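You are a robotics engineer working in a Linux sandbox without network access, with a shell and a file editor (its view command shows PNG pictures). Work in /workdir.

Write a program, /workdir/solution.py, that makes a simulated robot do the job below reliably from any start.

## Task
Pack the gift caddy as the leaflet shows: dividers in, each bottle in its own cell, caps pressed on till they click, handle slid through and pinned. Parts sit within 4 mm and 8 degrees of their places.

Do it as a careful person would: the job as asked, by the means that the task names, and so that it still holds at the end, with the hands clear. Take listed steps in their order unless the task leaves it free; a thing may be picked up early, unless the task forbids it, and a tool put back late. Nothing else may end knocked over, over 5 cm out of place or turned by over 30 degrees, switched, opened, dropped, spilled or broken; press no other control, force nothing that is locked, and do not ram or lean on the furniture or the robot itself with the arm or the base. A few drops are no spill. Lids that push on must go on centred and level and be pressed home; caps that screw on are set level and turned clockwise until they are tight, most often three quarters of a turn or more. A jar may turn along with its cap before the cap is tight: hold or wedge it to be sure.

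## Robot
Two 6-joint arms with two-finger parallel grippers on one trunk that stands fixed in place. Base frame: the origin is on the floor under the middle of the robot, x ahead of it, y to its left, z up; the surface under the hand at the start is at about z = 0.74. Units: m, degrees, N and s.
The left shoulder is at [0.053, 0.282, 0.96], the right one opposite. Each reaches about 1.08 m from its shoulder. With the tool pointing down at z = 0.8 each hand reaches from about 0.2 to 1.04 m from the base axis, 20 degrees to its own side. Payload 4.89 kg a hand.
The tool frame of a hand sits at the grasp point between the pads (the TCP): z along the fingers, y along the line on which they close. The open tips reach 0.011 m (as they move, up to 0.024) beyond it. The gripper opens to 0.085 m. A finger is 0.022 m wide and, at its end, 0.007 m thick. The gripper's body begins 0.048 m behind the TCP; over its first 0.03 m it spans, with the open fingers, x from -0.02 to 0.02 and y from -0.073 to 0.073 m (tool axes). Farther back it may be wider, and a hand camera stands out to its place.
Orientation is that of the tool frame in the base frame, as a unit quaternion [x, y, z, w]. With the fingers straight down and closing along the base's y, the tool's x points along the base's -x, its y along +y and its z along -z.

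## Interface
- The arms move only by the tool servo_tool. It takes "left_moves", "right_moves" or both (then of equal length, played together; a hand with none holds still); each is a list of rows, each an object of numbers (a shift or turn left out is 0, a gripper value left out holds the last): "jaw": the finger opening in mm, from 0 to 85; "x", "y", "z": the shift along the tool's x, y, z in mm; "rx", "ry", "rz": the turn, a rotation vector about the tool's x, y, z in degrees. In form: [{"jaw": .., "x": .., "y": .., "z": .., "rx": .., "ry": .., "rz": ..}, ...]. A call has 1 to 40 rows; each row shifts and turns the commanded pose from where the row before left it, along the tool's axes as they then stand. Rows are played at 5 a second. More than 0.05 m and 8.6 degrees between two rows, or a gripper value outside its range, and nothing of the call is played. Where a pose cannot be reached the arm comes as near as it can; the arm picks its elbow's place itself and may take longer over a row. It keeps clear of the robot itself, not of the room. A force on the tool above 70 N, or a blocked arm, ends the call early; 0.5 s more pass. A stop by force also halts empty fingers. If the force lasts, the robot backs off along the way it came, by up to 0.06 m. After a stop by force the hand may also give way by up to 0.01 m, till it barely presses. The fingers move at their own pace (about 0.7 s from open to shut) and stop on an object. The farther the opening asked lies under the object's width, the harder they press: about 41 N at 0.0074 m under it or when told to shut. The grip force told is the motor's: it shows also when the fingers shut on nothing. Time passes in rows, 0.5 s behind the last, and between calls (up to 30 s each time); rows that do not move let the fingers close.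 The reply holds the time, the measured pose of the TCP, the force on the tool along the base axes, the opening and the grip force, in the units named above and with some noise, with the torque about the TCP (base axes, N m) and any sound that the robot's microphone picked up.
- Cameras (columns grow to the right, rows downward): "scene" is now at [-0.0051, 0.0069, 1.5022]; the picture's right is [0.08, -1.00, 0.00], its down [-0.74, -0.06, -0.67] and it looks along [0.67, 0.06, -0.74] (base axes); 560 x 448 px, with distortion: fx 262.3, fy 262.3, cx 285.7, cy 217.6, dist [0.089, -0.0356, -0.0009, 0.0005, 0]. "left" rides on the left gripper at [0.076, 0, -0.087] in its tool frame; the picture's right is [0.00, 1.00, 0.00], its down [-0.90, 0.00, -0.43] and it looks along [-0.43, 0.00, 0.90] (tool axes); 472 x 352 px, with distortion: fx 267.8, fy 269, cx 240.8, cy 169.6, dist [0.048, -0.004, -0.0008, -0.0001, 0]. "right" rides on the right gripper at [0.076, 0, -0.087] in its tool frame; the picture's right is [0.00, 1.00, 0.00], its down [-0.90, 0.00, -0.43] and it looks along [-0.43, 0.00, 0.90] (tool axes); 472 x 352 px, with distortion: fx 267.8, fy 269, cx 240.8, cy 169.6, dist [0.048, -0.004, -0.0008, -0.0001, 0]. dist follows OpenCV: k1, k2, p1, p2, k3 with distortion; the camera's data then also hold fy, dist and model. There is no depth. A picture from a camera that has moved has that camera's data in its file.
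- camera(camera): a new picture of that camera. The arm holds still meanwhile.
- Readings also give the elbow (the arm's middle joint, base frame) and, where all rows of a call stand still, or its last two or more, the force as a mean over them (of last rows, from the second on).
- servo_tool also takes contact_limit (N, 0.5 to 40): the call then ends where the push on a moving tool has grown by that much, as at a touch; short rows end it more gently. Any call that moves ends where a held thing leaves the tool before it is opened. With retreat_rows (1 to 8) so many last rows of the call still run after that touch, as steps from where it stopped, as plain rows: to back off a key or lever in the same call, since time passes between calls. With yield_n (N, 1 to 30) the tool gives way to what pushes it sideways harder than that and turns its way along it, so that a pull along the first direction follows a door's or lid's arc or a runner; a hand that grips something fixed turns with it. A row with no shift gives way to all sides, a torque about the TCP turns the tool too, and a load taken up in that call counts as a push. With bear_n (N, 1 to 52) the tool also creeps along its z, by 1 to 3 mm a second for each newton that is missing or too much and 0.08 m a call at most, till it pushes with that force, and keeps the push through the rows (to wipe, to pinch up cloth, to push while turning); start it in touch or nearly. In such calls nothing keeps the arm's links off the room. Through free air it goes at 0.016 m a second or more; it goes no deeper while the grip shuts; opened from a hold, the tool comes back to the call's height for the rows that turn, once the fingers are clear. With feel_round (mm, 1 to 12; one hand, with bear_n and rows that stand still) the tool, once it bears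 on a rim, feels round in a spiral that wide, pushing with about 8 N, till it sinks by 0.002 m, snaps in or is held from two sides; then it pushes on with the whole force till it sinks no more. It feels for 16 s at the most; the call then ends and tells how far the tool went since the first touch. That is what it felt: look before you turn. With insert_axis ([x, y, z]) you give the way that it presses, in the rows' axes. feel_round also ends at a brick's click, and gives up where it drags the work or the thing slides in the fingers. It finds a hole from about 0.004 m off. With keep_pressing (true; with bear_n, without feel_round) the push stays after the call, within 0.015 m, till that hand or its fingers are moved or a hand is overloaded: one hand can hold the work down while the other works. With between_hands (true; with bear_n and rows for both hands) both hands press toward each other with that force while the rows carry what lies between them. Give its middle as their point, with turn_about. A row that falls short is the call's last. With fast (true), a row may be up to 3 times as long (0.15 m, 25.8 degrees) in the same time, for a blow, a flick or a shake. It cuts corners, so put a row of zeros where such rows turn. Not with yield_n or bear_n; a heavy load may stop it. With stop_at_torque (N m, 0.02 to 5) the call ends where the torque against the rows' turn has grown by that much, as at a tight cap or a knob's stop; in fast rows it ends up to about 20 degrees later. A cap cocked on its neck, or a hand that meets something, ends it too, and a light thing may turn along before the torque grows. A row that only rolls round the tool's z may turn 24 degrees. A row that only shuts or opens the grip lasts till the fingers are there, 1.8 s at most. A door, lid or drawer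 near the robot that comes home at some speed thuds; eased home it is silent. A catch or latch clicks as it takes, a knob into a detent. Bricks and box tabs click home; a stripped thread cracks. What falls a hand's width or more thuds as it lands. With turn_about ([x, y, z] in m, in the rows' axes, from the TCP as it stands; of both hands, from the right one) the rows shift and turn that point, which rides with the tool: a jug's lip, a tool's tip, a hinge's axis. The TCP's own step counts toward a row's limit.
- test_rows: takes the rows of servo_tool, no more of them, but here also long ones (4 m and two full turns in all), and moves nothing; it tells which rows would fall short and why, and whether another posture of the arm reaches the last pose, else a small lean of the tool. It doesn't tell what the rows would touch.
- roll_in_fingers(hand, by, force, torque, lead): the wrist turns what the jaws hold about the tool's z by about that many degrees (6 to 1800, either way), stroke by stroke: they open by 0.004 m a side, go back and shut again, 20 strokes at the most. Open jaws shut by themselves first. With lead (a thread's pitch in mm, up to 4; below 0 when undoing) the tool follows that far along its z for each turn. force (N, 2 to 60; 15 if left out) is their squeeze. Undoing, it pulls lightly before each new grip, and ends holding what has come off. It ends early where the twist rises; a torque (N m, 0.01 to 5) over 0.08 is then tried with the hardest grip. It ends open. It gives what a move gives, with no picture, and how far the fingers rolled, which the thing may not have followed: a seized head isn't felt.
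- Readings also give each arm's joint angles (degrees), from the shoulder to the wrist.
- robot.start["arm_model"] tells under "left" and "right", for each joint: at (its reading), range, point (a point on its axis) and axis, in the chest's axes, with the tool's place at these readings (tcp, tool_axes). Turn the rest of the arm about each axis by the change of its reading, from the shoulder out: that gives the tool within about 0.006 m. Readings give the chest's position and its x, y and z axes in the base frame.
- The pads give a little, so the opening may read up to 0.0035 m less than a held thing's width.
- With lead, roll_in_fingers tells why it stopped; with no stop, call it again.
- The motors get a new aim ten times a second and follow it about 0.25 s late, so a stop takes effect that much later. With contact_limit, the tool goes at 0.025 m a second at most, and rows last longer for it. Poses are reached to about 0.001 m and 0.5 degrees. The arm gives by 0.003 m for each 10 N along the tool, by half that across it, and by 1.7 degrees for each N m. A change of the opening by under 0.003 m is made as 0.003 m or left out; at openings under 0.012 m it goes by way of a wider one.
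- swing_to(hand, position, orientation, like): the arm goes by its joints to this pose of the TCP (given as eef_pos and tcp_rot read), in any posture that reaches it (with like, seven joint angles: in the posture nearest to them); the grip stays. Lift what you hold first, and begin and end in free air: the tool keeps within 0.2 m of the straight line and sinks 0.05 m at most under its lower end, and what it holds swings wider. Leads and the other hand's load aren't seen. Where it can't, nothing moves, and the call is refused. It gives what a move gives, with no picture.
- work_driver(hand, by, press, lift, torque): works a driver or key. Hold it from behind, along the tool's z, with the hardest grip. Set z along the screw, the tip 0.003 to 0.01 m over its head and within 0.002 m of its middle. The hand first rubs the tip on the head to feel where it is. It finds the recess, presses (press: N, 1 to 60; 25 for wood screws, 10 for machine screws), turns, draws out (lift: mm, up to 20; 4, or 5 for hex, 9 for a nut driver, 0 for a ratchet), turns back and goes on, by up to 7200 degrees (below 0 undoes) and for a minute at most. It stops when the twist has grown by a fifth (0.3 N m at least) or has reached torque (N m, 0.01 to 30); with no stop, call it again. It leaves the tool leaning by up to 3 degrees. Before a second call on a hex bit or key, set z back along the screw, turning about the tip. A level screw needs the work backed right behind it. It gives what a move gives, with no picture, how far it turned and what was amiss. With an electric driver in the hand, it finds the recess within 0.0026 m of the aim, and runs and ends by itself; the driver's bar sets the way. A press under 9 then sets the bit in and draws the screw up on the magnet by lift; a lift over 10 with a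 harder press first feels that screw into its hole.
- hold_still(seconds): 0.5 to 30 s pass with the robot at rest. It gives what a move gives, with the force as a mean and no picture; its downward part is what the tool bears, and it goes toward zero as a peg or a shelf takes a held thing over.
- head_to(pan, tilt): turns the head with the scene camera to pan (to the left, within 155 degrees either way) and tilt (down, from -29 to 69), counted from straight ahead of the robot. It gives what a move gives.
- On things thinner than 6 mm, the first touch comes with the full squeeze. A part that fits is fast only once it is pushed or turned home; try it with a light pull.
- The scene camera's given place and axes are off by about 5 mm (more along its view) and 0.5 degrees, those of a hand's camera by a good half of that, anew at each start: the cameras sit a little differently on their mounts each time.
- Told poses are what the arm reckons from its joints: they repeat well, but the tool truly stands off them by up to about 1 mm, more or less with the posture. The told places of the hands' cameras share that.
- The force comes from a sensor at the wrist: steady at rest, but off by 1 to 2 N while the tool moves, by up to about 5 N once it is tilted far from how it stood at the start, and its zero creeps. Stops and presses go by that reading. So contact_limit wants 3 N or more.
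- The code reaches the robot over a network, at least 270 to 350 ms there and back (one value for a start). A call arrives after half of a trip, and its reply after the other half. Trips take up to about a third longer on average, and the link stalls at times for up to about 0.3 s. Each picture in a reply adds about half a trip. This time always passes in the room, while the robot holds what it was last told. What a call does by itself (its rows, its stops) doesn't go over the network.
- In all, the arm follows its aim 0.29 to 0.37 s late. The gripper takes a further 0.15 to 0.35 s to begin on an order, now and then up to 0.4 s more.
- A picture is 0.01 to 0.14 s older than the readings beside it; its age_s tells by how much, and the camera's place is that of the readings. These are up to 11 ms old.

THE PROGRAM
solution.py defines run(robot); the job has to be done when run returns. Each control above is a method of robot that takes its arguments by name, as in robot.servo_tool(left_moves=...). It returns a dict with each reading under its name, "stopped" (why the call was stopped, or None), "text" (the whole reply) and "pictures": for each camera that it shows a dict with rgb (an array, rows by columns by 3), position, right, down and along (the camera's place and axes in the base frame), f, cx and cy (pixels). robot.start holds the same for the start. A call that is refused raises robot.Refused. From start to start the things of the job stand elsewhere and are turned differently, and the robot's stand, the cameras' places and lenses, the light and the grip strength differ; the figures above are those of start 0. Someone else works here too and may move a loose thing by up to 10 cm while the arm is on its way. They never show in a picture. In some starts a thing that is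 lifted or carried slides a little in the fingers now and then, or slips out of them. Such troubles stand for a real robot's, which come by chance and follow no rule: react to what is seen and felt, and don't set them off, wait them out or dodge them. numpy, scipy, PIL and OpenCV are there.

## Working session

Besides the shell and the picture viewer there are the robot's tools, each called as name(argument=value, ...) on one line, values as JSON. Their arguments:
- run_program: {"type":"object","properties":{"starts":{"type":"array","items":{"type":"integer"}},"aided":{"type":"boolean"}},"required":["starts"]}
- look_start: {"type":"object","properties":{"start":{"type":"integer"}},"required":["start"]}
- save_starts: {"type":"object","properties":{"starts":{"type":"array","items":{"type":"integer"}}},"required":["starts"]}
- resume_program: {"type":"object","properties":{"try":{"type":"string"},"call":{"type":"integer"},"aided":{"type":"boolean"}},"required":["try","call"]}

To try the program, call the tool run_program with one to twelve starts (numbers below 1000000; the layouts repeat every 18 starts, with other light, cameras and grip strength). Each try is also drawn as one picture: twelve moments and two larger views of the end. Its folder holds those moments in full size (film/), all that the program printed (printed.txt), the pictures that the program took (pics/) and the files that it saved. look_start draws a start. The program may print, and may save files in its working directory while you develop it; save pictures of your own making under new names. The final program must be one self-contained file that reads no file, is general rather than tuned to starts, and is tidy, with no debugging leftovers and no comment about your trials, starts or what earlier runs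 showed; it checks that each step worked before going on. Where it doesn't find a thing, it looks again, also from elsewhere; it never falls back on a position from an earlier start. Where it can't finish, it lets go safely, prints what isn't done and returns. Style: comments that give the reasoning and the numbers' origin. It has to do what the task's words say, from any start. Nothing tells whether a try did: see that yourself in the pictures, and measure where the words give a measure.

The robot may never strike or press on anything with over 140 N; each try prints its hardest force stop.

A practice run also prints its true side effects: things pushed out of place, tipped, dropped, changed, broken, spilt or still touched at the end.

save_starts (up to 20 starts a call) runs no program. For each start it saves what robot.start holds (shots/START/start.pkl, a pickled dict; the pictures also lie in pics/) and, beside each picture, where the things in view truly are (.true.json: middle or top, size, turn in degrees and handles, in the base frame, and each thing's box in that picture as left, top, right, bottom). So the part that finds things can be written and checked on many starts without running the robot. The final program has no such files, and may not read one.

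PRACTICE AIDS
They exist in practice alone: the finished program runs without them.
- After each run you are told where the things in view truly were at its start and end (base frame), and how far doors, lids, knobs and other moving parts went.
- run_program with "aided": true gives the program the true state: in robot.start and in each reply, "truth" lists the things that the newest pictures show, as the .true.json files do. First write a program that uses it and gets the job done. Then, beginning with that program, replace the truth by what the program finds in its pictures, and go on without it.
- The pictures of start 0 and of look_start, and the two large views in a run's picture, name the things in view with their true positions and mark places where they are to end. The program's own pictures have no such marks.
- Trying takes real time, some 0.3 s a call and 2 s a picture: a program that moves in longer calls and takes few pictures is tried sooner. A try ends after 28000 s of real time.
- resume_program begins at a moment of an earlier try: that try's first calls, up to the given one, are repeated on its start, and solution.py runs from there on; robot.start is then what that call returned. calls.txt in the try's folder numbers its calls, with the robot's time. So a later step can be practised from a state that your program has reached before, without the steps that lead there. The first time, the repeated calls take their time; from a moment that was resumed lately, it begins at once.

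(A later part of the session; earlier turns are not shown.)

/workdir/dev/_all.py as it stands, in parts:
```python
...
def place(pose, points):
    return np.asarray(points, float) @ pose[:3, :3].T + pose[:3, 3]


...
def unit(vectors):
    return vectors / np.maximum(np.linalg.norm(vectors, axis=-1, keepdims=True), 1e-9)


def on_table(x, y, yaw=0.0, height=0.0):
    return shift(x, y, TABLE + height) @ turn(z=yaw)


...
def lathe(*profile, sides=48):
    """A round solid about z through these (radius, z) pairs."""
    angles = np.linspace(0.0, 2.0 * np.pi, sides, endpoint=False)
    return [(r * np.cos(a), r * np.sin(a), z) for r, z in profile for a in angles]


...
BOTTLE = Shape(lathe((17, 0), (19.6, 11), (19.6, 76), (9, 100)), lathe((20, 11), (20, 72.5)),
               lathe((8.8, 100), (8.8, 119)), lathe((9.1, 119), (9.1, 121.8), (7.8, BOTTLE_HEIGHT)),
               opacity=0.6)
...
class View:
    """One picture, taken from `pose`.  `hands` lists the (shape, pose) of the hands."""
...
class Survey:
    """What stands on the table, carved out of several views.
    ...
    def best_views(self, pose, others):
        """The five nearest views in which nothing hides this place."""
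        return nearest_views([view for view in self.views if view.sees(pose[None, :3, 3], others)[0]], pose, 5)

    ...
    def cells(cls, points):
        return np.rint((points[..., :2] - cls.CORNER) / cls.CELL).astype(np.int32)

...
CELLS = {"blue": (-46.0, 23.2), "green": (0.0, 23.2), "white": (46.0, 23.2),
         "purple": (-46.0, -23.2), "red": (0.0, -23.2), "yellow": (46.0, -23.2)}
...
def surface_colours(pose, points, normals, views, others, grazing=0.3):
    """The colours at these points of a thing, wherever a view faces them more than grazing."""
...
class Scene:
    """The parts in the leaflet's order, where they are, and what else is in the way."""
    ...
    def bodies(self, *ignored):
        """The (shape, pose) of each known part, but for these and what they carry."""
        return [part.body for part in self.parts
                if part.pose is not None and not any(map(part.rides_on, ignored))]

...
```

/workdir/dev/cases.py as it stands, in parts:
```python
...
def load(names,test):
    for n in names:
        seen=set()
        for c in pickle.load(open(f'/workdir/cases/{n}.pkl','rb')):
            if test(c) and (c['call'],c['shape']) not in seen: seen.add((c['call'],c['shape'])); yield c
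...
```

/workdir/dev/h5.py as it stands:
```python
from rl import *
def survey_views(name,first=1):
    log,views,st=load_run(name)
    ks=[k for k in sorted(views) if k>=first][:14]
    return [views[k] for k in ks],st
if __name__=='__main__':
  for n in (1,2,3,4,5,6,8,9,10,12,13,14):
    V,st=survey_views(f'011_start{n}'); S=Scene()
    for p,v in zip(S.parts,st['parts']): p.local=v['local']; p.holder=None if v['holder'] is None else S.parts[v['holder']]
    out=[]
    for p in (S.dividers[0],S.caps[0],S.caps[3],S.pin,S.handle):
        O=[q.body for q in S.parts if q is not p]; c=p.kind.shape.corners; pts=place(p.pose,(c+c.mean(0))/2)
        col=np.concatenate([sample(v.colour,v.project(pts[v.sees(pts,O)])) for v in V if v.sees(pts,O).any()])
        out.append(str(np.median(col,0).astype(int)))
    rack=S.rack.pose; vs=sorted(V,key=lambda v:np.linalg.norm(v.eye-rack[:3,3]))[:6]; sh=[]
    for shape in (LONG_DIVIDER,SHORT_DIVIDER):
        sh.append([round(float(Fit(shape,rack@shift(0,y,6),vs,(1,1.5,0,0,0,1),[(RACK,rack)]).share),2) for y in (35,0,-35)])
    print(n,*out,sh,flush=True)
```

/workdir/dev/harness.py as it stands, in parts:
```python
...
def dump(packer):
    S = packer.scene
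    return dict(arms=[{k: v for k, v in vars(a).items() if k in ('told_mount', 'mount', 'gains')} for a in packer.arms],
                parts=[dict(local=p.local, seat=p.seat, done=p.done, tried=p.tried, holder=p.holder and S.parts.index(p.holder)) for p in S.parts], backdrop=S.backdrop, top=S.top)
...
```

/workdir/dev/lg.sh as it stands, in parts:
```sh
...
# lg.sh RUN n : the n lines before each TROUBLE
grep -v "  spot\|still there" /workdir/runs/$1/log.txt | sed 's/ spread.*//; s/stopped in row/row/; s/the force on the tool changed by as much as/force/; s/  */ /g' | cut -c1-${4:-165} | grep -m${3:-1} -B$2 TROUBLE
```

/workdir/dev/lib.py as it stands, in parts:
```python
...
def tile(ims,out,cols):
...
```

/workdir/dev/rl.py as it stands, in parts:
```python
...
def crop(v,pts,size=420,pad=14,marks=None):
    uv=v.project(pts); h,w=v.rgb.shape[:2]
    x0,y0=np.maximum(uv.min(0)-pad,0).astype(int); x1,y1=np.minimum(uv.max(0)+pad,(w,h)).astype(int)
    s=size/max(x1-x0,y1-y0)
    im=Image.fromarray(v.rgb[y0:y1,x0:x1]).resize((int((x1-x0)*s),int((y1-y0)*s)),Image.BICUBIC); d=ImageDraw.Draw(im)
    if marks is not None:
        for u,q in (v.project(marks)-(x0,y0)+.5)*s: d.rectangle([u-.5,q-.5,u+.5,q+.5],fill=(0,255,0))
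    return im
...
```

run_program(starts=[50,51,53,55,57,58,59,61,64,65,66,67])

```text
start 50: the program ran to its end; ended at 877 s after 369 calls; force stops 0; side effects: none; picture: runs/019_start50/film.png
truly, at the start (base frame, m): gift caddy middle [0.621, 0.186, 0.825], turned 176.0 degrees; long divider middle [0.628, 0.394, 0.771], turned -93.0 degrees; short divider middle [0.593, 0.395, 0.771], turned -93.0 degrees; short divider middle [0.558, 0.397, 0.771], turned -93.0 degrees; purple soy miniature middle [0.762, 0.088, 0.802], turned 159.0 degrees; red chilli oil miniature middle [0.781, -0.256, 0.802], turned 61.0 degrees; yellow sesame oil miniature middle [0.603, -0.043, 0.802], turned 145.0 degrees; blue vinegar miniature middle [0.837, 0.004, 0.802], turned -8.0 degrees; green pepper oil miniature middle [0.529, 0.025, 0.802], turned 21.0 degrees; white rice wine miniature middle [0.739, -0.332, 0.802], turned 39.0 degrees; caddy handle middle [0.765, 0.488, 0.748], turned 77.0 degrees; handle pin middle [0.757, 0.181, 0.749], turned 137.0 degrees; gift cap middle [0.7, 0.085, 0.75], turned 33.0 degrees; gift cap middle [0.822, -0.052, 0.75], turned -116.0 degrees; gift cap middle [0.642, -0.146, 0.75], turned 84.0 degrees; gift cap middle [0.685, -0.242, 0.75], turned -33.0 degrees
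truly, at the end (base frame, m): gift caddy middle [0.613, 0.148, 0.825], turned -120.0 degrees; purple soy miniature middle [0.616, 0.201, 0.81], turned -157.0 degrees; red chilli oil miniature middle [0.593, 0.158, 0.81], turned -17.0 degrees; yellow sesame oil miniature middle [0.569, 0.12, 0.81], turned 40.0 degrees; blue vinegar miniature middle [0.657, 0.177, 0.81], turned 66.0 degrees; green pepper oil miniature middle [0.633, 0.136, 0.81], turned 52.0 degrees; white rice wine miniature middle [0.61, 0.097, 0.81], turned 84.0 degrees; caddy handle middle [0.613, 0.15, 0.891], turned -120.0 degrees; handle pin middle [0.571, 0.076, 0.903], turned 150.0 degrees; gift cap middle [0.616, 0.201, 0.865], turned 141.0 degrees; gift cap middle [0.593, 0.158, 0.865], turned 169.0 degrees; gift cap middle [0.569, 0.12, 0.865], turned -6.0 degrees; gift cap middle [0.61, 0.097, 0.865], turned -167.0 degrees; gift cap middle [0.657, 0.177, 0.865], turned -101.0 degrees; gift cap middle [0.633, 0.136, 0.865], turned -59.0 degrees; divider holder middle [0.593, 0.395, 0.75], turned -93.0 degrees
The caddy is packed.

start 51: the program ran to its end; ended at 1430 s after 572 calls; force stops 0; side effects: none; picture: runs/019_start51/film.png
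truly, at the start (base frame, m): gift caddy middle [0.659, 0.079, 0.825], turned -95.0 degrees; long divider middle [0.554, 0.325, 0.771], turned -106.0 degrees; short divider middle [0.52, 0.334, 0.771], turned -106.0 degrees; short divider middle [0.487, 0.344, 0.771], turned -106.0 degrees; purple soy miniature middle [0.554, 0.07, 0.802], turned 23.0 degrees; red chilli oil miniature middle [0.622, -0.152, 0.802], turned -169.0 degrees; yellow sesame oil miniature middle [0.508, -0.318, 0.802], turned 153.0 degrees; blue vinegar miniature middle [0.588, -0.085, 0.802], turned 16.0 degrees; green pepper oil miniature middle [0.797, 0.092, 0.802], turned 52.0 degrees; white rice wine miniature middle [0.845, -0.317, 0.802], turned -4.0 degrees; caddy handle middle [0.721, 0.229, 0.748], turned -1.0 degrees; handle pin middle [0.655, 0.325, 0.749], turned -93.0 degrees; gift cap middle [0.468, 0.127, 0.75], turned 128.0 degrees; gift cap middle [0.749, -0.183, 0.75], turned 37.0 degrees; gift cap middle [0.634, -0.323, 0.75], turned 169.0 degrees; gift cap middle [0.467, -0.233, 0.75], turned 70.0 degrees
truly, at the end (base frame, m): gift caddy middle [0.669, 0.089, 0.825], turned -45.0 degrees; long divider middle [0.669, 0.089, 0.773], turned 135.0 degrees; purple soy miniature middle [0.618, 0.105, 0.81], turned 144.0 degrees; red chilli oil miniature middle [0.654, 0.073, 0.81], turned -168.0 degrees; yellow sesame oil miniature middle [0.717, 0.073, 0.81], turned -86.0 degrees; blue vinegar miniature middle [0.653, 0.137, 0.81], turned -14.0 degrees; green pepper oil miniature middle [0.686, 0.107, 0.81], turned 7.0 degrees; white rice wine miniature middle [0.845, -0.317, 0.802], turned -4.0 degrees; caddy handle middle [0.721, 0.229, 0.748], turned -1.0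 degrees; handle pin middle [0.655, 0.325, 0.749], turned -93.0 degrees; gift cap middle [0.468, 0.127, 0.75], turned 128.0 degrees; gift cap middle [0.749, -0.183, 0.75], turned 37.0 degrees; gift cap middle [0.634, -0.323, 0.75], turned 169.0 degrees; gift cap middle [0.467, -0.233, 0.75], turned 70.0 degrees; gift cap middle [0.784, 0.007, 0.75], turned -104.0 degrees; gift cap middle [0.566, -0.022, 0.75], turned 178.0 degrees
Setback: the yellow bottle is not to be seen.
Setback: the yellow bottle is not to be seen.
Setback: the yellow bottle is not to be seen.
Setback: the yellow bottle is not to be seen.
Setback: the yellow bottle is not to be seen.
Setback: the yellow bottle is not to be seen.
Giving up, as a step failed 6 times.
Not packed: yellow bottle, cap, cap, cap, cap, cap, cap, handle, pin.

start 53: the program ran to its end; ended at 923 s after 385 calls; force stops 0; side effects: none; picture: runs/019_start53/film.png
truly, at the start (base frame, m): gift caddy middle [0.607, 0.22, 0.825], turned -60.0 degrees; long divider middle [0.685, 0.46, 0.771], turned -90.0 degrees; short divider middle [0.65, 0.46, 0.771], turned -90.0 degrees; short divider middle [0.615, 0.46, 0.771], turned -90.0 degrees; purple soy miniature middle [0.819, 0.116, 0.802], turned -80.0 degrees; red chilli oil miniature middle [0.83, -0.194, 0.802], turned 129.0 degrees; yellow sesame oil miniature middle [0.735, 0.034, 0.802], turned -121.0 degrees; blue vinegar miniature middle [0.818, -0.305, 0.802], turned -153.0 degrees; green pepper oil miniature middle [0.669, 0.005, 0.802], turned -178.0 degrees; white rice wine miniature middle [0.846, -0.075, 0.802], turned 133.0 degrees; caddy handle middle [0.919, 0.285, 0.748], turned -127.0 degrees; handle pin middle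 [0.565, 0.443, 0.749], turned 161.0 degrees; gift cap middle [0.836, 0.062, 0.75], turned -10.0 degrees; gift cap middle [0.596, -0.027, 0.75], turned -151.0 degrees; gift cap middle [0.623, -0.239, 0.75], turned -28.0 degrees; gift cap middle [0.649, 0.067, 0.75], turned -33.0 degrees
truly, at the end (base frame, m): gift caddy middle [0.609, 0.222, 0.825], turned -60.0 degrees; short divider middle [0.597, 0.241, 0.773], turned -150.0 degrees; purple soy miniature middle [0.564, 0.251, 0.81], turned 25.0 degrees; red chilli oil miniature middle [0.588, 0.21, 0.81], turned -67.0 degrees; yellow sesame oil miniature middle [0.613, 0.169, 0.81], turned -166.0 degrees; blue vinegar miniature middle [0.606, 0.273, 0.81], turned 177.0 degrees; green pepper oil miniature middle [0.629, 0.233, 0.81], turned 92.0 degrees; white rice wine miniature middle [0.651, 0.194, 0.81], turned 118.0 degrees; caddy handle middle [0.608, 0.223, 0.891], turned -60.0 degrees; handle pin middle [0.65, 0.149, 0.903], turned -147.0 degrees; gift cap middle [0.651, 0.194, 0.865], turned -70.0 degrees; gift cap middle [0.564, 0.251, 0.865], turned 148.0 degrees; gift cap middle [0.613, 0.169, 0.865], turned -58.0 degrees; gift cap middle [0.629, 0.233, 0.865], turned -78.0 degrees; gift cap middle [0.606, 0.273, 0.865], turned 35.0 degrees; gift cap middle [0.588, 0.21, 0.865], turned -141.0 degrees
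The caddy is packed.

start 55: the program ran to its end; ended at 1219 s after 558 calls; force stops 0; side effects: none; picture: runs/019_start55/film.png
truly, at the start (base frame, m): gift caddy middle [0.879, -0.045, 0.825], turned 168.0 degrees; long divider middle [0.7, 0.488, 0.771], turned -85.0 degrees; short divider middle [0.665, 0.485, 0.771], turned -85.0 degrees; short divider middle [0.63, 0.483, 0.771], turned -85.0 degrees; purple soy miniature middle [0.907, 0.133, 0.802], turned -71.0 degrees; red chilli oil miniature middle [0.897, -0.259, 0.802], turned 67.0 degrees; yellow sesame oil miniature middle [0.617, -0.119, 0.802], turned -124.0 degrees; blue vinegar miniature middle [0.659, 0.12, 0.802], turned -28.0 degrees; green pepper oil miniature middle [1.032, -0.141, 0.802], turned -118.0 degrees; white rice wine miniature middle [0.871, 0.208, 0.802], turned 48.0 degrees; caddy handle middle [0.915, 0.562, 0.748], turned 115.0 degrees; handle pin middle [0.55, 0.498, 0.749], turned 154.0 degrees; gift cap middle [0.699, 0.229, 0.75], turned -154.0 degrees; gift cap middle [0.735, -0.154, 0.75], turned 95.0 degrees; gift cap middle [0.718, 0.014, 0.75], turned -97.0 degrees; gift cap middle [0.76, -0.293, 0.75], turned 32.0 degrees
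truly, at the end (base frame, m): gift caddy middle [0.578, 0.166, 0.825], turned -89.0 degrees; purple soy miniature middle [0.555, 0.211, 0.81], turned 95.0 degrees; red chilli oil miniature middle [0.557, 0.165, 0.81], turned 23.0 degrees; yellow sesame oil miniature middle [0.557, 0.12, 0.81], turned -18.0 degrees; blue vinegar miniature middle [0.602, 0.213, 0.81], turned -103.0 degrees; green pepper oil miniature middle [0.603, 0.167, 0.81], turned -72.0 degrees; white rice wine miniature middle [0.603, 0.122, 0.81], turned 125.0 degrees; caddy handle middle [0.577, 0.206, 0.89], turned -90.0 degrees; handle pin middle [0.55, 0.498, 0.749], turned 154.0 degrees; gift cap middle [0.557, 0.12, 0.865], turned -78.0 degrees; gift cap middle [0.603, 0.167, 0.865], turned 141.0 degrees; gift cap middle [0.603, 0.122, 0.865], turned -8.0 degrees; gift cap middle [0.555, 0.211, 0.865], turned -117.0 degrees; gift cap middle [0.602, 0.213, 0.865], turned 74.0 degrees; gift cap middle [0.557, 0.165, 0.865], turned 63.0 degrees; divider holder middle [0.664, 0.485, 0.75], turned -85.0 degrees
Setback: the handle is stuck.
Setback: the handle is not to be seen.
Setback: the handle is not in its place.
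Setback: the handle is not in its place.
Setback: the handle is not in its place.
Setback: the handle is not in its place.
Giving up, as a step failed 6 times.
Not packed: handle, pin.

start 57: the program ran to its end; ended at 1005 s after 424 calls; force stops 0; side effects: none; picture: runs/019_start57/film.png
truly, at the start (base frame, m): gift caddy middle [0.747, 0.221, 0.825], turned -101.0 degrees; long divider middle [0.644, 0.481, 0.771], turned -78.0 degrees; short divider middle [0.61, 0.473, 0.771], turned -78.0 degrees; short divider middle [0.575, 0.466, 0.771], turned -78.0 degrees; purple soy miniature middle [0.617, 0.18, 0.802], turned 108.0 degrees; red chilli oil miniature middle [0.716, -0.115, 0.802], turned -83.0 degrees; yellow sesame oil miniature middle [0.914, -0.117, 0.802], turned -38.0 degrees; blue vinegar miniature middle [0.644, 0.05, 0.802], turned -172.0 degrees; green pepper oil miniature middle [0.598, -0.129, 0.802], turned 124.0 degrees; white rice wine miniature middle [0.542, 0.065, 0.802], turned -82.0 degrees; caddy handle middle [0.748, 0.516, 0.748], turned -103.0 degrees; handle pin middle [0.621, 0.29, 0.749], turned -94.0 degrees; gift cap middle [0.672, -0.187, 0.75], turned 140.0 degrees; gift cap middle [0.721, -0.199, 0.75], turned 61.0 degrees; gift cap middle [0.667, -0.242, 0.75], turned -19.0 degrees; gift cap middle [0.78, -0.02, 0.75], turned -129.0 degrees
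truly, at the end (base frame, m): gift caddy middle [0.628, -0.043, 0.825], turned -30.0 degrees; long divider middle [0.628, -0.043, 0.773], turned -30.0 degrees; short divider middle [0.608, -0.031, 0.773], turned -121.0 degrees; short divider middle [0.648, -0.054, 0.773], turned -120.0 degrees; purple soy miniature middle [0.576, -0.039, 0.81], turned -118.0 degrees; red chilli oil miniature middle [0.617, -0.061, 0.81], turned 23.0 degrees; yellow sesame oil miniature middle [0.656, -0.084, 0.81], turned -114.0 degrees; blue vinegar miniature middle [0.601, 0.001, 0.81], turned 175.0 degrees; green pepper oil miniature middle [0.639, -0.023, 0.81], turned -87.0 degrees; white rice wine miniature middle [0.68, -0.047, 0.81], turned 82.0 degrees; caddy handle middle [0.626, -0.042, 0.891], turned -31.0 degrees; handle pin middle [0.699, -0.085, 0.903], turned -120.0 degrees; gift cap middle [0.617, -0.061, 0.865], turned 125.0 degrees; gift cap middle [0.639, -0.023, 0.865], turned 4.0 degrees; gift cap middle [0.601, 0.001, 0.865], turned -94.0 degrees; gift cap middle [0.68, -0.047, 0.865], turned 36.0 degrees
Setback: the long divider slipped out of the fingers.
The caddy is packed.

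start 58: the program ran to its end; ended at 893 s after 366 calls; force stops 0; side effects: none; picture: runs/019_start58/film.png
truly, at the start (base frame, m): gift caddy middle [0.718, 0.099, 0.825], turned -33.0 degrees; long divider middle [0.538, 0.318, 0.771], turned -96.0 degrees; short divider middle [0.503, 0.322, 0.771], turned -96.0 degrees; short divider middle [0.468, 0.326, 0.771], turned -96.0 degrees; purple soy miniature middle [0.62, -0.192, 0.802], turned 147.0 degrees; red chilli oil miniature middle [0.522, -0.283, 0.802], turned 54.0 degrees; yellow sesame oil miniature middle [0.512, 0.119, 0.802], turned 173.0 degrees; blue vinegar miniature middle [0.612, -0.337, 0.802], turned 177.0 degrees; green pepper oil miniature middle [0.693, -0.107, 0.802], turned 81.0 degrees; white rice wine miniature middle [0.556, -0.094, 0.802], turned 24.0 degrees; caddy handle middle [0.796, 0.435, 0.748], turned -109.0 degrees; handle pin middle [0.609, 0.241, 0.749], turned -16.0 degrees; gift cap middle [0.698, -0.318, 0.75], turned 110.0 degrees; gift cap middle [0.571, 0.004, 0.75], turned -96.0 degrees; gift cap middle [0.816, -0.18, 0.75], turned 137.0 degrees; gift cap middle [0.615, -0.103, 0.75], turned 83.0 degrees
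truly, at the end (base frame, m): gift caddy middle [0.719, 0.101, 0.825], turned -33.0 degrees; purple soy miniature middle [0.669, 0.106, 0.81], turned -82.0 degrees; red chilli oil miniature middle [0.708, 0.08, 0.81], turned -24.0 degrees; yellow sesame oil miniature middle [0.746, 0.056, 0.81], turned 156.0 degrees; green pepper oil miniature middle [0.732, 0.12, 0.81], turned -103.0 degrees; white rice wine miniature middle [0.77, 0.096, 0.81], turned 172.0 degrees; caddy handle middle [0.718, 0.102, 0.891], turned -33.0 degrees; handle pin middle [0.79, 0.056, 0.903], turned 106.0 degrees; gift cap middle [0.708, 0.08, 0.865], turned -174.0 degrees; gift cap middle [0.669, 0.106, 0.865], turned 90.0 degrees; gift cap middle [0.77, 0.096, 0.865], turned 74.0 degrees; gift cap middle [0.746, 0.056, 0.865], turned 17.0 degrees; divider holder middle [0.503, 0.322, 0.75], turned -96.0 degrees
The caddy is packed.

start 59: the program ran to its end; ended at 997 s after 433 calls; force stops 0; side effects: none; picture: runs/019_start59/film.png
truly, at the start (base frame, m): gift caddy middle [0.55, 0.187, 0.825], turned -160.0 degrees; long divider middle [0.568, 0.438, 0.771], turned -106.0 degrees; short divider middle [0.534, 0.448, 0.771], turned -106.0 degrees; short divider middle [0.501, 0.457, 0.771], turned -106.0 degrees; purple soy miniature middle [0.741, -0.128, 0.802], turned -129.0 degrees; red chilli oil miniature middle [0.508, -0.097, 0.802], turned -71.0 degrees; yellow sesame oil miniature middle [0.816, 0.197, 0.802], turned 105.0 degrees; blue vinegar miniature middle [0.563, -0.287, 0.802], turned -156.0 degrees; green pepper oil miniature middle [0.751, 0.027, 0.802], turned -149.0 degrees; white rice wine miniature middle [0.734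, 0.208, 0.802], turned 180.0 degrees; caddy handle middle [0.726, 0.418, 0.748], turned -60.0 degrees; handle pin middle [0.446, 0.499, 0.749], turned -22.0 degrees; gift cap middle [0.478, 0.302, 0.75], turned 100.0 degrees; gift cap middle [0.589, 0.065, 0.75], turned 147.0 degrees; gift cap middle [0.499, -0.024, 0.75], turned -59.0 degrees; gift cap middle [0.75, -0.206, 0.75], turned -89.0 degrees
truly, at the end (base frame, m): gift caddy middle [0.55, 0.179, 0.825], turned -135.0 degrees; purple soy miniature middle [0.569, 0.228, 0.81], turned -99.0 degrees; red chilli oil miniature middle [0.534, 0.196, 0.81], turned -71.0 degrees; yellow sesame oil miniature middle [0.501, 0.164, 0.81], turned -16.0 degrees; blue vinegar miniature middle [0.599, 0.195, 0.81], turned 88.0 degrees; green pepper oil miniature middle [0.567, 0.163, 0.81], turned -104.0 degrees; white rice wine miniature middle [0.535, 0.131, 0.81], turned -150.0 degrees; caddy handle middle [0.551, 0.181, 0.891], turned -135.0 degrees; handle pin middle [0.491, 0.12, 0.903], turned -42.0 degrees; gift cap middle [0.501, 0.164, 0.865], turned 159.0 degrees; gift cap middle [0.567, 0.163, 0.865], turned -154.0 degrees; gift cap middle [0.535, 0.131, 0.865], turned -21.0 degrees; gift cap middle [0.534, 0.196, 0.865], turned -89.0 degrees; gift cap middle [0.599, 0.195, 0.865], turned -63.0 degrees; gift cap middle [0.569, 0.228, 0.865], turned 142.0 degrees; divider holder middle [0.535, 0.448, 0.75], turned -106.0 degrees
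Setback: the fingers missed the cap.
Setback: the handle slipped out of the fingers.
The caddy is packed.

start 61: the program ran to its end; ended at 930 s after 409 calls; force stops 0; side effects: none; picture: runs/019_start61/film.png
truly, at the start (base frame, m): gift caddy middle [0.881, -0.169, 0.825], turned -11.0 degrees; long divider middle [0.657, 0.335, 0.771], turned -109.0 degrees; short divider middle [0.624, 0.346, 0.771], turned -109.0 degrees; short divider middle [0.591, 0.358, 0.771], turned -109.0 degrees; purple soy miniature middle [0.896, 0.053, 0.802], turned 22.0 degrees; red chilli oil miniature middle [0.825, -0.329, 0.802], turned 110.0 degrees; yellow sesame oil miniature middle [0.605, 0.105, 0.802], turned 171.0 degrees; blue vinegar miniature middle [0.555, -0.16, 0.802], turned 119.0 degrees; green pepper oil miniature middle [0.89, -0.059, 0.802], turned -150.0 degrees; white rice wine miniature middle [0.732, -0.226, 0.802], turned -63.0 degrees; caddy handle middle [0.788, 0.438, 0.748], turned -108.0 degrees; handle pin middle [0.903, 0.452, 0.749], turned 1.0 degrees; gift cap middle [0.603, 0.004, 0.75], turned 158.0 degrees; gift cap middle [0.763, 0.02, 0.75], turned 88.0 degrees; gift cap middle [0.621, 0.176, 0.75], turned -178.0 degrees; gift cap middle [0.716, 0.036, 0.75], turned 129.0 degrees
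truly, at the end (base frame, m): gift caddy middle [0.697, -0.064, 0.825], turned -13.0 degrees; short divider middle [0.675, -0.059, 0.773], turned -104.0 degrees; short divider middle [0.72, -0.07, 0.773], turned -103.0 degrees; purple soy miniature middle [0.647, -0.076, 0.81], turned 158.0 degrees; red chilli oil miniature middle [0.691, -0.086, 0.81], turned 142.0 degrees; yellow sesame oil miniature middle [0.737, -0.098, 0.81], turned 171.0 degrees; white rice wine miniature middle [0.747, -0.053, 0.81], turned 89.0 degrees; caddy handle middle [0.695, -0.064, 0.891], turned -13.0 degrees; handle pin middle [0.778, -0.083, 0.903], turned 92.0 degrees; gift cap middle [0.747, -0.053, 0.865], turned 139.0 degrees; gift cap middle [0.647, -0.076, 0.865], turned 166.0 degrees; gift cap middle [0.691, -0.086, 0.865], turned 13.0 degrees; gift cap middle [0.737, -0.098, 0.865], turned 87.0 degrees; gift cap middle [0.702, -0.041, 0.865], turned -142.0 degrees; divider holder middle [0.624, 0.346, 0.75], turned -109.0 degrees
Setback: the blue bottle slipped out of the fingers.
The caddy is packed.

start 64: the program ran to its end; ended at 1014 s after 440 calls; force stops 0; side effects: none; picture: runs/019_start64/film.png
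truly, at the start (base frame, m): gift caddy middle [0.763, 0.052, 0.825], turned -100.0 degrees; long divider middle [0.699, 0.347, 0.771], turned -83.0 degrees; short divider middle [0.664, 0.343, 0.771], turned -83.0 degrees; short divider middle [0.629, 0.338, 0.771], turned -83.0 degrees; purple soy miniature middle [0.957, 0.071, 0.802], turned -34.0 degrees; red chilli oil miniature middle [0.721, -0.083, 0.802], turned 2.0 degrees; yellow sesame oil miniature middle [0.657, -0.194, 0.802], turned 174.0 degrees; blue vinegar miniature middle [0.57, -0.345, 0.802], turned -109.0 degrees; green pepper oil miniature middle [0.779, -0.199, 0.802], turned -176.0 degrees; white rice wine miniature middle [0.616, -0.027, 0.802], turned -157.0 degrees; caddy handle middle [0.897, 0.239, 0.748], turned -153.0 degrees; handle pin middle [0.554, 0.364, 0.749], turned -32.0 degrees; gift cap middle [0.795, -0.115, 0.75], turned 31.0 degrees; gift cap middle [0.937, -0.171, 0.75], turned 7.0 degrees; gift cap middle [0.574, -0.134, 0.75], turned 5.0 degrees; gift cap middle [0.598, 0.091, 0.75], turned 60.0 degrees
truly, at the end (base frame, m): gift caddy middle [0.685, 0.076, 0.825], turned -77.0 degrees; short divider middle [0.68, 0.098, 0.773], turned 13.0 degrees; short divider middle [0.691, 0.053, 0.773], turned -167.0 degrees; purple soy miniature middle [0.652, 0.116, 0.81], turned 24.0 degrees; red chilli oil miniature middle [0.664, 0.071, 0.81], turned -45.0 degrees; yellow sesame oil miniature middle [0.673, 0.026, 0.81], turned 111.0 degrees; blue vinegar miniature middle [0.698, 0.125, 0.81], turned -171.0 degrees; green pepper oil miniature middle [0.707, 0.08, 0.81], turned 106.0 degrees; white rice wine miniature middle [0.719, 0.037, 0.81], turned -69.0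 degrees; caddy handle middle [0.685, 0.078, 0.891], turned -77.0 degrees; handle pin middle [0.704, -0.005, 0.903], turned 162.0 degrees; gift cap middle [0.707, 0.08, 0.865], turned 87.0 degrees; gift cap middle [0.652, 0.116, 0.865], turned -70.0 degrees; gift cap middle [0.664, 0.071, 0.865], turned 152.0 degrees; gift cap middle [0.698, 0.125, 0.865], turned 177.0 degrees; gift cap middle [0.673, 0.026, 0.865], turned 36.0 degrees
Setback: the fingers missed the cap.
The caddy is packed.

start 65: the program ran to its end; ended at 725 s after 342 calls; force stops 0; side effects: none; picture: runs/019_start65/film.png
truly, at the start (base frame, m): gift caddy middle [0.83, 0.193, 0.825], turned -91.0 degrees; long divider middle [0.668, 0.309, 0.771], turned -124.0 degrees; short divider middle [0.639, 0.328, 0.771], turned -124.0 degrees; short divider middle [0.61, 0.348, 0.771], turned -124.0 degrees; purple soy miniature middle [0.641, -0.064, 0.802], turned 164.0 degrees; red chilli oil miniature middle [0.722, -0.219, 0.802], turned 135.0 degrees; yellow sesame oil miniature middle [0.71, 0.169, 0.802], turned 22.0 degrees; blue vinegar miniature middle [0.911, -0.174, 0.802], turned -172.0 degrees; green pepper oil miniature middle [0.638, 0.113, 0.802], turned 170.0 degrees; white rice wine miniature middle [0.712, -0.142, 0.802], turned 174.0 degrees; caddy handle middle [0.852, 0.471, 0.748], turned 84.0 degrees; handle pin middle [0.697, 0.012, 0.749], turned -58.0 degrees; gift cap middle [0.534, -0.074, 0.75], turned 3.0 degrees; gift cap middle [0.505, 0.087, 0.75], turned -68.0 degrees; gift cap middle [0.828, -0.211, 0.75], turned -51.0 degrees; gift cap middle [0.636, -0.208, 0.75], turned 52.0 degrees
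truly, at the end (base frame, m): gift caddy middle [0.551, -0.209, 0.825], turned -91.0 degrees; long divider middle [0.551, -0.209, 0.773], turned -91.0 degrees; short divider middle [0.55, -0.232, 0.773], turned -1.0 degrees; short divider middle [0.551, -0.186, 0.773], turned -1.0 degrees; purple soy miniature middle [0.528, -0.163, 0.81], turned 58.0 degrees; red chilli oil miniature middle [0.529, -0.209, 0.81], turned -91.0 degrees; yellow sesame oil miniature middle [0.781, 0.211, 0.76], turned -59.0 degrees; blue vinegar miniature middle [0.575, -0.163, 0.81], turned -69.0 degrees; green pepper oil miniature middle [0.574, -0.211, 0.81], turned 79.0 degrees; white rice wine miniature middle [0.574, -0.255, 0.81], turned -112.0 degrees; caddy handle middle [0.852, 0.471, 0.748], turned 84.0 degrees; handle pin middle [0.697, 0.012, 0.749], turned -58.0 degrees; gift cap middle [0.534, -0.074, 0.75], turned 3.0 degrees; gift cap middle [0.505, 0.087, 0.75], turned -68.0 degrees; gift cap middle [0.828, -0.211, 0.75], turned -51.0 degrees; gift cap middle [0.796, 0.061, 0.75], turned 126.0 degrees
Setback: the red bottle slipped out of the fingers.
Setback: the yellow bottle slipped out of the fingers.
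Setback: no hand can take the yellow bottle where it is.
Setback: no hand can take the yellow bottle where it is.
Setback: no hand can take the yellow bottle where it is.
Setback: no hand can take the yellow bottle where it is.
Setback: no hand can take the yellow bottle where it is.
Giving up, as a step failed 6 times.
Not packed: yellow bottle, cap, cap, cap, cap, cap, cap, handle, pin.

start 66: the program ran to its end; ended at 1012 s after 451 calls; force stops 0; side effects: none; picture: runs/019_start66/film.png
truly, at the start (base frame, m): gift caddy middle [0.658, 0.219, 0.825], turned 140.0 degrees; long divider middle [0.566, 0.438, 0.771], turned -90.0 degrees; short divider middle [0.531, 0.438, 0.771], turned -90.0 degrees; short divider middle [0.496, 0.438, 0.771], turned -90.0 degrees; purple soy miniature middle [0.636, -0.104, 0.802], turned -139.0 degrees; red chilli oil miniature middle [0.667, 0.073, 0.802], turned -42.0 degrees; yellow sesame oil miniature middle [0.561, -0.012, 0.802], turned -55.0 degrees; blue vinegar miniature middle [0.734, -0.008, 0.802], turned 84.0 degrees; green pepper oil miniature middle [0.745, -0.112, 0.802], turned 83.0 degrees; white rice wine miniature middle [0.556, -0.195, 0.802], turned 94.0 degrees; caddy handle middle [0.691, 0.481, 0.748], turned 128.0 degrees; handle pin middle [0.444, 0.071, 0.749], turned -146.0 degrees; gift cap middle [0.658, -0.21, 0.75], turned 120.0 degrees; gift cap middle [0.84, 0.15, 0.75], turned -26.0 degrees; gift cap middle [0.541, -0.145, 0.75], turned -6.0 degrees; gift cap middle [0.504, 0.186, 0.75], turned -59.0 degrees
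truly, at the end (base frame, m): gift caddy middle [0.598, 0.151, 0.825], turned -128.0 degrees; long divider middle [0.598, 0.151, 0.773], turned 52.0 degrees; short divider middle [0.612, 0.169, 0.773], turned -38.0 degrees; short divider middle [0.583, 0.133, 0.773], turned 142.0 degrees; purple soy miniature middle [0.608, 0.202, 0.81], turned -105.0 degrees; red chilli oil miniature middle [0.581, 0.165, 0.81], turned -35.0 degrees; yellow sesame oil miniature middle [0.55, 0.129, 0.81], turned -169.0 degrees; blue vinegar miniature middle [0.643, 0.172, 0.81], turned -32.0 degrees; green pepper oil miniature middle [0.617, 0.137, 0.81], turned 135.0 degrees; white rice wine miniature middle [0.589, 0.101, 0.81], turned 130.0 degrees; caddy handle middle [0.598, 0.152, 0.891], turned -128.0 degrees; handle pin middle [0.546, 0.086, 0.903], turned 142.0 degrees; gift cap middle [0.581, 0.165, 0.865], turned 127.0 degrees; gift cap middle [0.617, 0.137, 0.865], turned 15.0 degrees; gift cap middle [0.608, 0.202, 0.865], turned 20.0 degrees; gift cap middle [0.643, 0.172, 0.865], turned 38.0 degrees
Setback: the caddy is not where it was.
Setback: the fingers missed the cap.
The caddy is packed.

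start 67: the program ran to its end; ended at 1033 s after 446 calls; force stops 0; side effects: none; picture: runs/019_start67/film.png
truly, at the start (base frame, m): gift caddy middle [0.798, 0.22, 0.825], turned -49.0 degrees; long divider middle [0.624, 0.467, 0.771], turned -91.0 degrees; short divider middle [0.589, 0.468, 0.771], turned -91.0 degrees; short divider middle [0.554, 0.468, 0.771], turned -91.0 degrees; purple soy miniature middle [0.584, -0.181, 0.802], turned 168.0 degrees; red chilli oil miniature middle [0.879, 0.066, 0.802], turned 33.0 degrees; yellow sesame oil miniature middle [0.802, 0.045, 0.802], turned 80.0 degrees; blue vinegar miniature middle [0.719, -0.237, 0.802], turned 115.0 degrees; green pepper oil miniature middle [0.635, 0.001, 0.802], turned -63.0 degrees; white rice wine miniature middle [0.642, 0.082, 0.802], turned -77.0 degrees; caddy handle middle [0.768, 0.393, 0.748], turned 158.0 degrees; handle pin middle [0.591, 0.248, 0.749], turned 121.0 degrees; gift cap middle [0.731, 0.045, 0.75], turned -91.0 degrees; gift cap middle [0.893, -0.227, 0.75], turned -24.0 degrees; gift cap middle [0.62, -0.092, 0.75], turned 152.0 degrees; gift cap middle [0.793, -0.074, 0.75], turned 169.0 degrees
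truly, at the end (base frame, m): gift caddy middle [0.627, 0.135, 0.825], turned -133.0 degrees; purple soy miniature middle [0.643, 0.185, 0.81], turned -160.0 degrees; red chilli oil miniature middle [0.609, 0.151, 0.81], turned -55.0 degrees; yellow sesame oil miniature middle [0.579, 0.118, 0.81], turned 142.0 degrees; blue vinegar miniature middle [0.676, 0.151, 0.81], turned -2.0 degrees; green pepper oil miniature middle [0.644, 0.12, 0.81], turned -16.0 degrees; white rice wine miniature middle [0.611, 0.087, 0.81], turned -45.0 degrees; caddy handle middle [0.629, 0.136, 0.891], turned -133.0 degrees; handle pin middle [0.571, 0.074, 0.903], turned 139.0 degrees; gift cap middle [0.609, 0.151, 0.865], turned -14.0 degrees; gift cap middle [0.643, 0.185, 0.865], turned 22.0 degrees; gift cap middle [0.676, 0.151, 0.865], turned 50.0 degrees; gift cap middle [0.611, 0.087, 0.865], turned -159.0 degrees; gift cap middle [0.579, 0.118, 0.865], turned 49.0 degrees; gift cap middle [0.644, 0.12, 0.865], turned -167.0 degrees; divider holder middle [0.59, 0.468, 0.75], turned -90.0 degrees
Setback: the cap is not to be seen.
The caddy is packed.
```

```bash
cd /workdir; cp -r src src_019; F='s/ spread.*//; s/stopped in row/row/; s/the force on the tool changed by as much as/force/; s/  */ /g'; grep -v "    fit" runs/019_start51/log.txt | sed "$F" | cut -c1-130 | sed -n 1,75p | grep -v "spot cap\|spot pin\|spot handle\|spot rack\|spot caddy"
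```

```text
[0 0s] === step 0
[22 27s] spot blue bottle 0.88 0.89 1547 [554. 70.7]
[22 27s] spot blue bottle 0.82 0.91 1472 [797.3 93.2]
[22 27s] spot blue bottle 0.79 0.85 1251 [ 621.9 -151.2]
[22 27s] spot blue bottle 0.65 0.89 1173 [ 508.2 -318.2]
[22 27s] spot blue bottle 0.43 0.27 413 [639.5 225.5]
[22 27s] spot blue bottle 0.39 0.44 662 [899.2 253.4]
[22 27s] spot blue bottle 0.39 0.14 234 [ 461.9 -235.3]
[22 27s] spot blue bottle 0.37 0.13 216 [ 633.8 -327.4]
[22 27s] spot blue bottle 0.37 0.13 218 [ 633.6 -327.4]
[22 27s] spot blue bottle 0.36 0.37 568 [985.9 12.7]
[22 27s] spot blue bottle 0.35 0.21 328 [463.3 128.5]
[22 27s] spot blue bottle 0.34 0.87 1396 [588.1 -84.5]
[22 27s] spot blue bottle 0.34 0.26 409 [566. -16.6]
[22 27s] spot blue bottle 0.33 0.47 609 [945.5 86.9]
[22 27s] spot blue bottle 0.33 0.23 392 [775.4 9. ]
[22 27s] spot blue bottle 0.33 0.2 326 [784. 11.3]
[22 27s] spot blue bottle 0.31 0.2 283 [ 395.3 -105.4]
[22 27s] spot blue bottle 0.3 0.14 204 [ 752.8 -190.4]
[22 27s] spot blue bottle 0.3 0.13 196 [ 755.2 -189.1]
[22 27s] spot blue bottle 0.3 0.14 206 [ 756.9 -188.1]
[22 27s] spot blue bottle 0.3 0.14 205 [ 752.9 -190.4]
[22 27s] spot blue bottle 0.3 0.13 200 [ 755.8 -188.8]
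[22 27s] spot blue bottle 0.3 0.54 829 [892.2 236.6]
[22 27s] spot blue bottle 0.29 0.44 705 [960.1 129.2]
[22 27s] spot blue bottle 0.29 0.24 249 [1097. 370.3]
[22 27s] spot blue bottle 0.29 0.29 476 [985.5 306.1]
[22 27s] spot blue bottle 0.29 0.51 803 [930.5 229.4]
[22 27s] spot blue bottle 0.27 0.38 547 [1085.9 428.6]
[22 27s] spot blue bottle 0.26 0.4 484 [979.5 49.7]
[22 27s] spot blue bottle 0.26 0.41 603 [1072.8 404.6]
[22 27s] [[0. 0.6 0.1 0. 0. 0. ]
 [0. 0. 0.3 0.5 0. 0. ]
 [0. 0. 0.8 0. 0. 0.1]
 [0. 0. 0.5 0. 0.3 0. ]
 [0.5 0. 0.1 0. 0. 0. ]]
[22 27s] spot yellow bottle 0.7 0.38 624 [1083.4 383. ]
[22 27s] spot yellow bottle 0.7 0.5 870 [949.6 152.7]
[22 27s] spot yellow bottle 0.66 0.47 611 [999.6 82.3]
[22 27s] spot yellow bottle 0.58 0.5 505 [1078.2 668.3]
[22 27s] spot yellow bottle 0.57 0.46 319 [1123.4 690. ]
[22 27s] spot yellow bottle 0.55 0.47 748 [1023.7 -103.4]
[22 27s] spot yellow bottle 0.54 0.47 714 [938.6 203. ]
[22 27s] spot yellow bottle 0.52 0.24 241 [1087.7 364.3]
[22 27s] spot yellow bottle 0.5 0.22 342 [400.2 231. ]
[22 27s] spot yellow bottle 0.49 0.15 154 [415. -95.4]
[22 27s] spot yellow bottle 0.47 0.33 320 [1165.8 145.5]
[22 27s] spot yellow bottle 0.47 0.28 309 [400.2 -39.2]
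[22 27s] spot yellow bottle 0.47 0.28 493 [1040.3 329.7]
[22 27s] spot yellow bottle 0.46 0.48 707 [1099.4 430.4]
```

```bash
cd /workdir && grep -n "survey: missing\|\[\[\| 84[0-9]\.[0-9]* *-31" runs/019_start51/log.txt | cut -c1-120 | head; cat > dev/t51.py <<'E'
from h5 import *
V,st=survey_views('019_start51')
sv=Survey(V); ims=[]
for xy in ((845,-317),(508,-318)):
    T=on_table(*xy); row=[]
    for v in sv.best_views(T,[]):
        c=crop(v,place(T,BOTTLE.bounds),200); 
        w=View(dict(rgb=np.uint8(np.dstack([v.table*255]*3)),f=v.matrix[0,0],fy=v.matrix[1,1],cx=v.matrix[0,2],cy=v.matrix[1,2],dist=v.dist),v.pose)
        row+= [c,crop(w,place(T,BOTTLE.bounds),200)]
    ims+=row+[Image.new('RGB',(1,1))]*(10-len(row))
    c=tuple(Survey.cells(T[:3,3])); print([sv.solid[l][c[0]-5:c[0]+6,c[1]-5:c[1]+6].mean().round(2) for l in sv.LEVELS])
tile(ims,'/workdir/pics/a.png',10)
E
cd dev; python3 t51.py
```

```text
86:[22 27s] [[0.  0.6 0.1 0.  0.  0. ]
225:[22 27s] survey: missing ['yellow bottle']
278:[44 84s]   spot yellow bottle 0.2 0.83 1274 [ 844.  -316.1]
279:[44 84s] [[0.  0.  0.4 0.  0.  0. ]]
356:[44 84s] survey: missing ['yellow bottle']
413:[66 142s]   spot yellow bottle 0.17 0.87 1313 [ 844.1 -316.2]
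414:[66 142s] [[0.  0.  0.4 0.  0.  0. ]]
491:[66 142s] survey: missing ['yellow bottle']
752:[249 584s]   spot yellow bottle 0.21 0.83 1392 [ 844.1 -316.2]
753:[249 584s] [[0.  0.  0.4 0.  0.  0. ]]
[np.float32(0.01), np.float32(0.03), np.float32(0.65), np.float32(0.28), np.float32(0.0)]
[np.float32(0.98), np.float32(0.99), np.float32(1.0), np.float32(0.36), np.float32(0.0)]
```

View /workdir/pics/a.png

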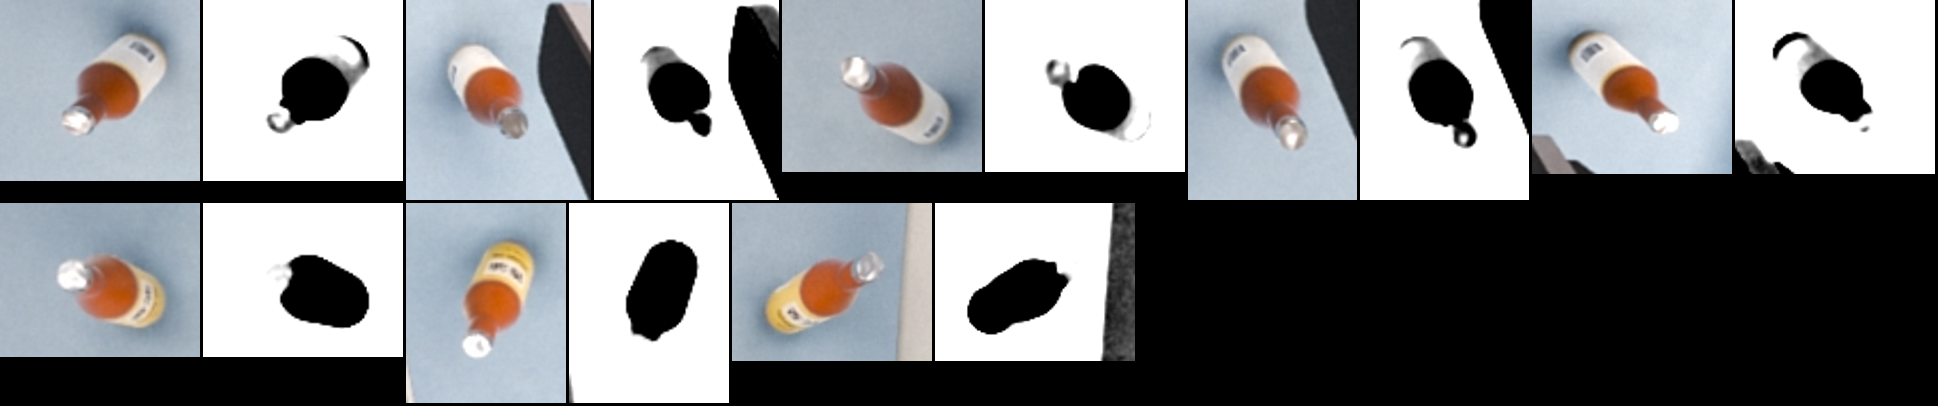

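```bash
cd /workdir && cat > dev/bot.py <<'E'
from h5 import *
import _all
out={}
Survey.LEVELS=(3.0,9.0,45.0,82.0,110.0,160.0)
for d in sorted(glob.glob('/workdir/runs/01[4589]_*')):
    n=os.path.basename(d); V,st=survey_views(n); S=Scene()
    for p,v in zip(S.parts,st['parts']): p.local=v['local']; p.holder=None if v['holder'] is None else S.parts[v['holder']]
    if n=='019_start51': S.bottles[5].pose=S.bottles[2].pose; S.bottles[2].pose=on_table(844.1,-316.2)
    if any(b.pose is None for b in S.bottles): continue
    sv=Survey(V); cols=[]
    for b in S.bottles:
        points = np.array(lathe(*[(20, z) for z in range(18, 66, 6)], sides=36))
        cols.append(surface_colours(b.pose, points, unit(points * (1, 1, 0)), V, S.bodies(b)))
    out[n]=dict(cols=cols,solid={k:v.astype(np.float16) for k,v in sv.solid.items()},poses=[b.pose for b in S.bottles],taken=[(0,S.caddy.pose),(1,S.rack.pose)])
pickle.dump(out,open('/workdir/cases/bottles.pkl','wb')); print(len(out))
E
cd dev; time python3 bot.py; cat > bot2.py <<'E'
from lib import *
D=pickle.load(open('/workdir/cases/bottles.pkl','rb'))
W=Image.new('RGB',(1500,1000),(255,255,255)); d=ImageDraw.Draw(W)
for k,name in enumerate(CELLS):
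    ox,oy=500*(k%3)+250,500*(k//3)+250
    for n,e in D.items():
        c=e['cols'][k][::7]; l=np.log(c+10); u=(l[:,0]-l[:,1])/2**.5; v=(l[:,0]+l[:,1]-2*l[:,2])/6**.5
        for a,b,cc in zip(u,v,c): d.point((ox+a*170,oy-b*170),fill=(0,0,0) if n=='019_start51' else tuple(int(x*.9) for x in cc))
    for r in (.15,.3): d.ellipse([ox-170*r,oy-170*r,ox+170*r,oy+170*r],outline=(255,0,255))
    d.text((ox-240,oy-240),name,fill=(0,0,0))
W.save('/workdir/pics/a.png')
E
python3 bot2.py
```

```text
39
real	1m24.764s
user	1m12.058s
sys	0m14.468s
```

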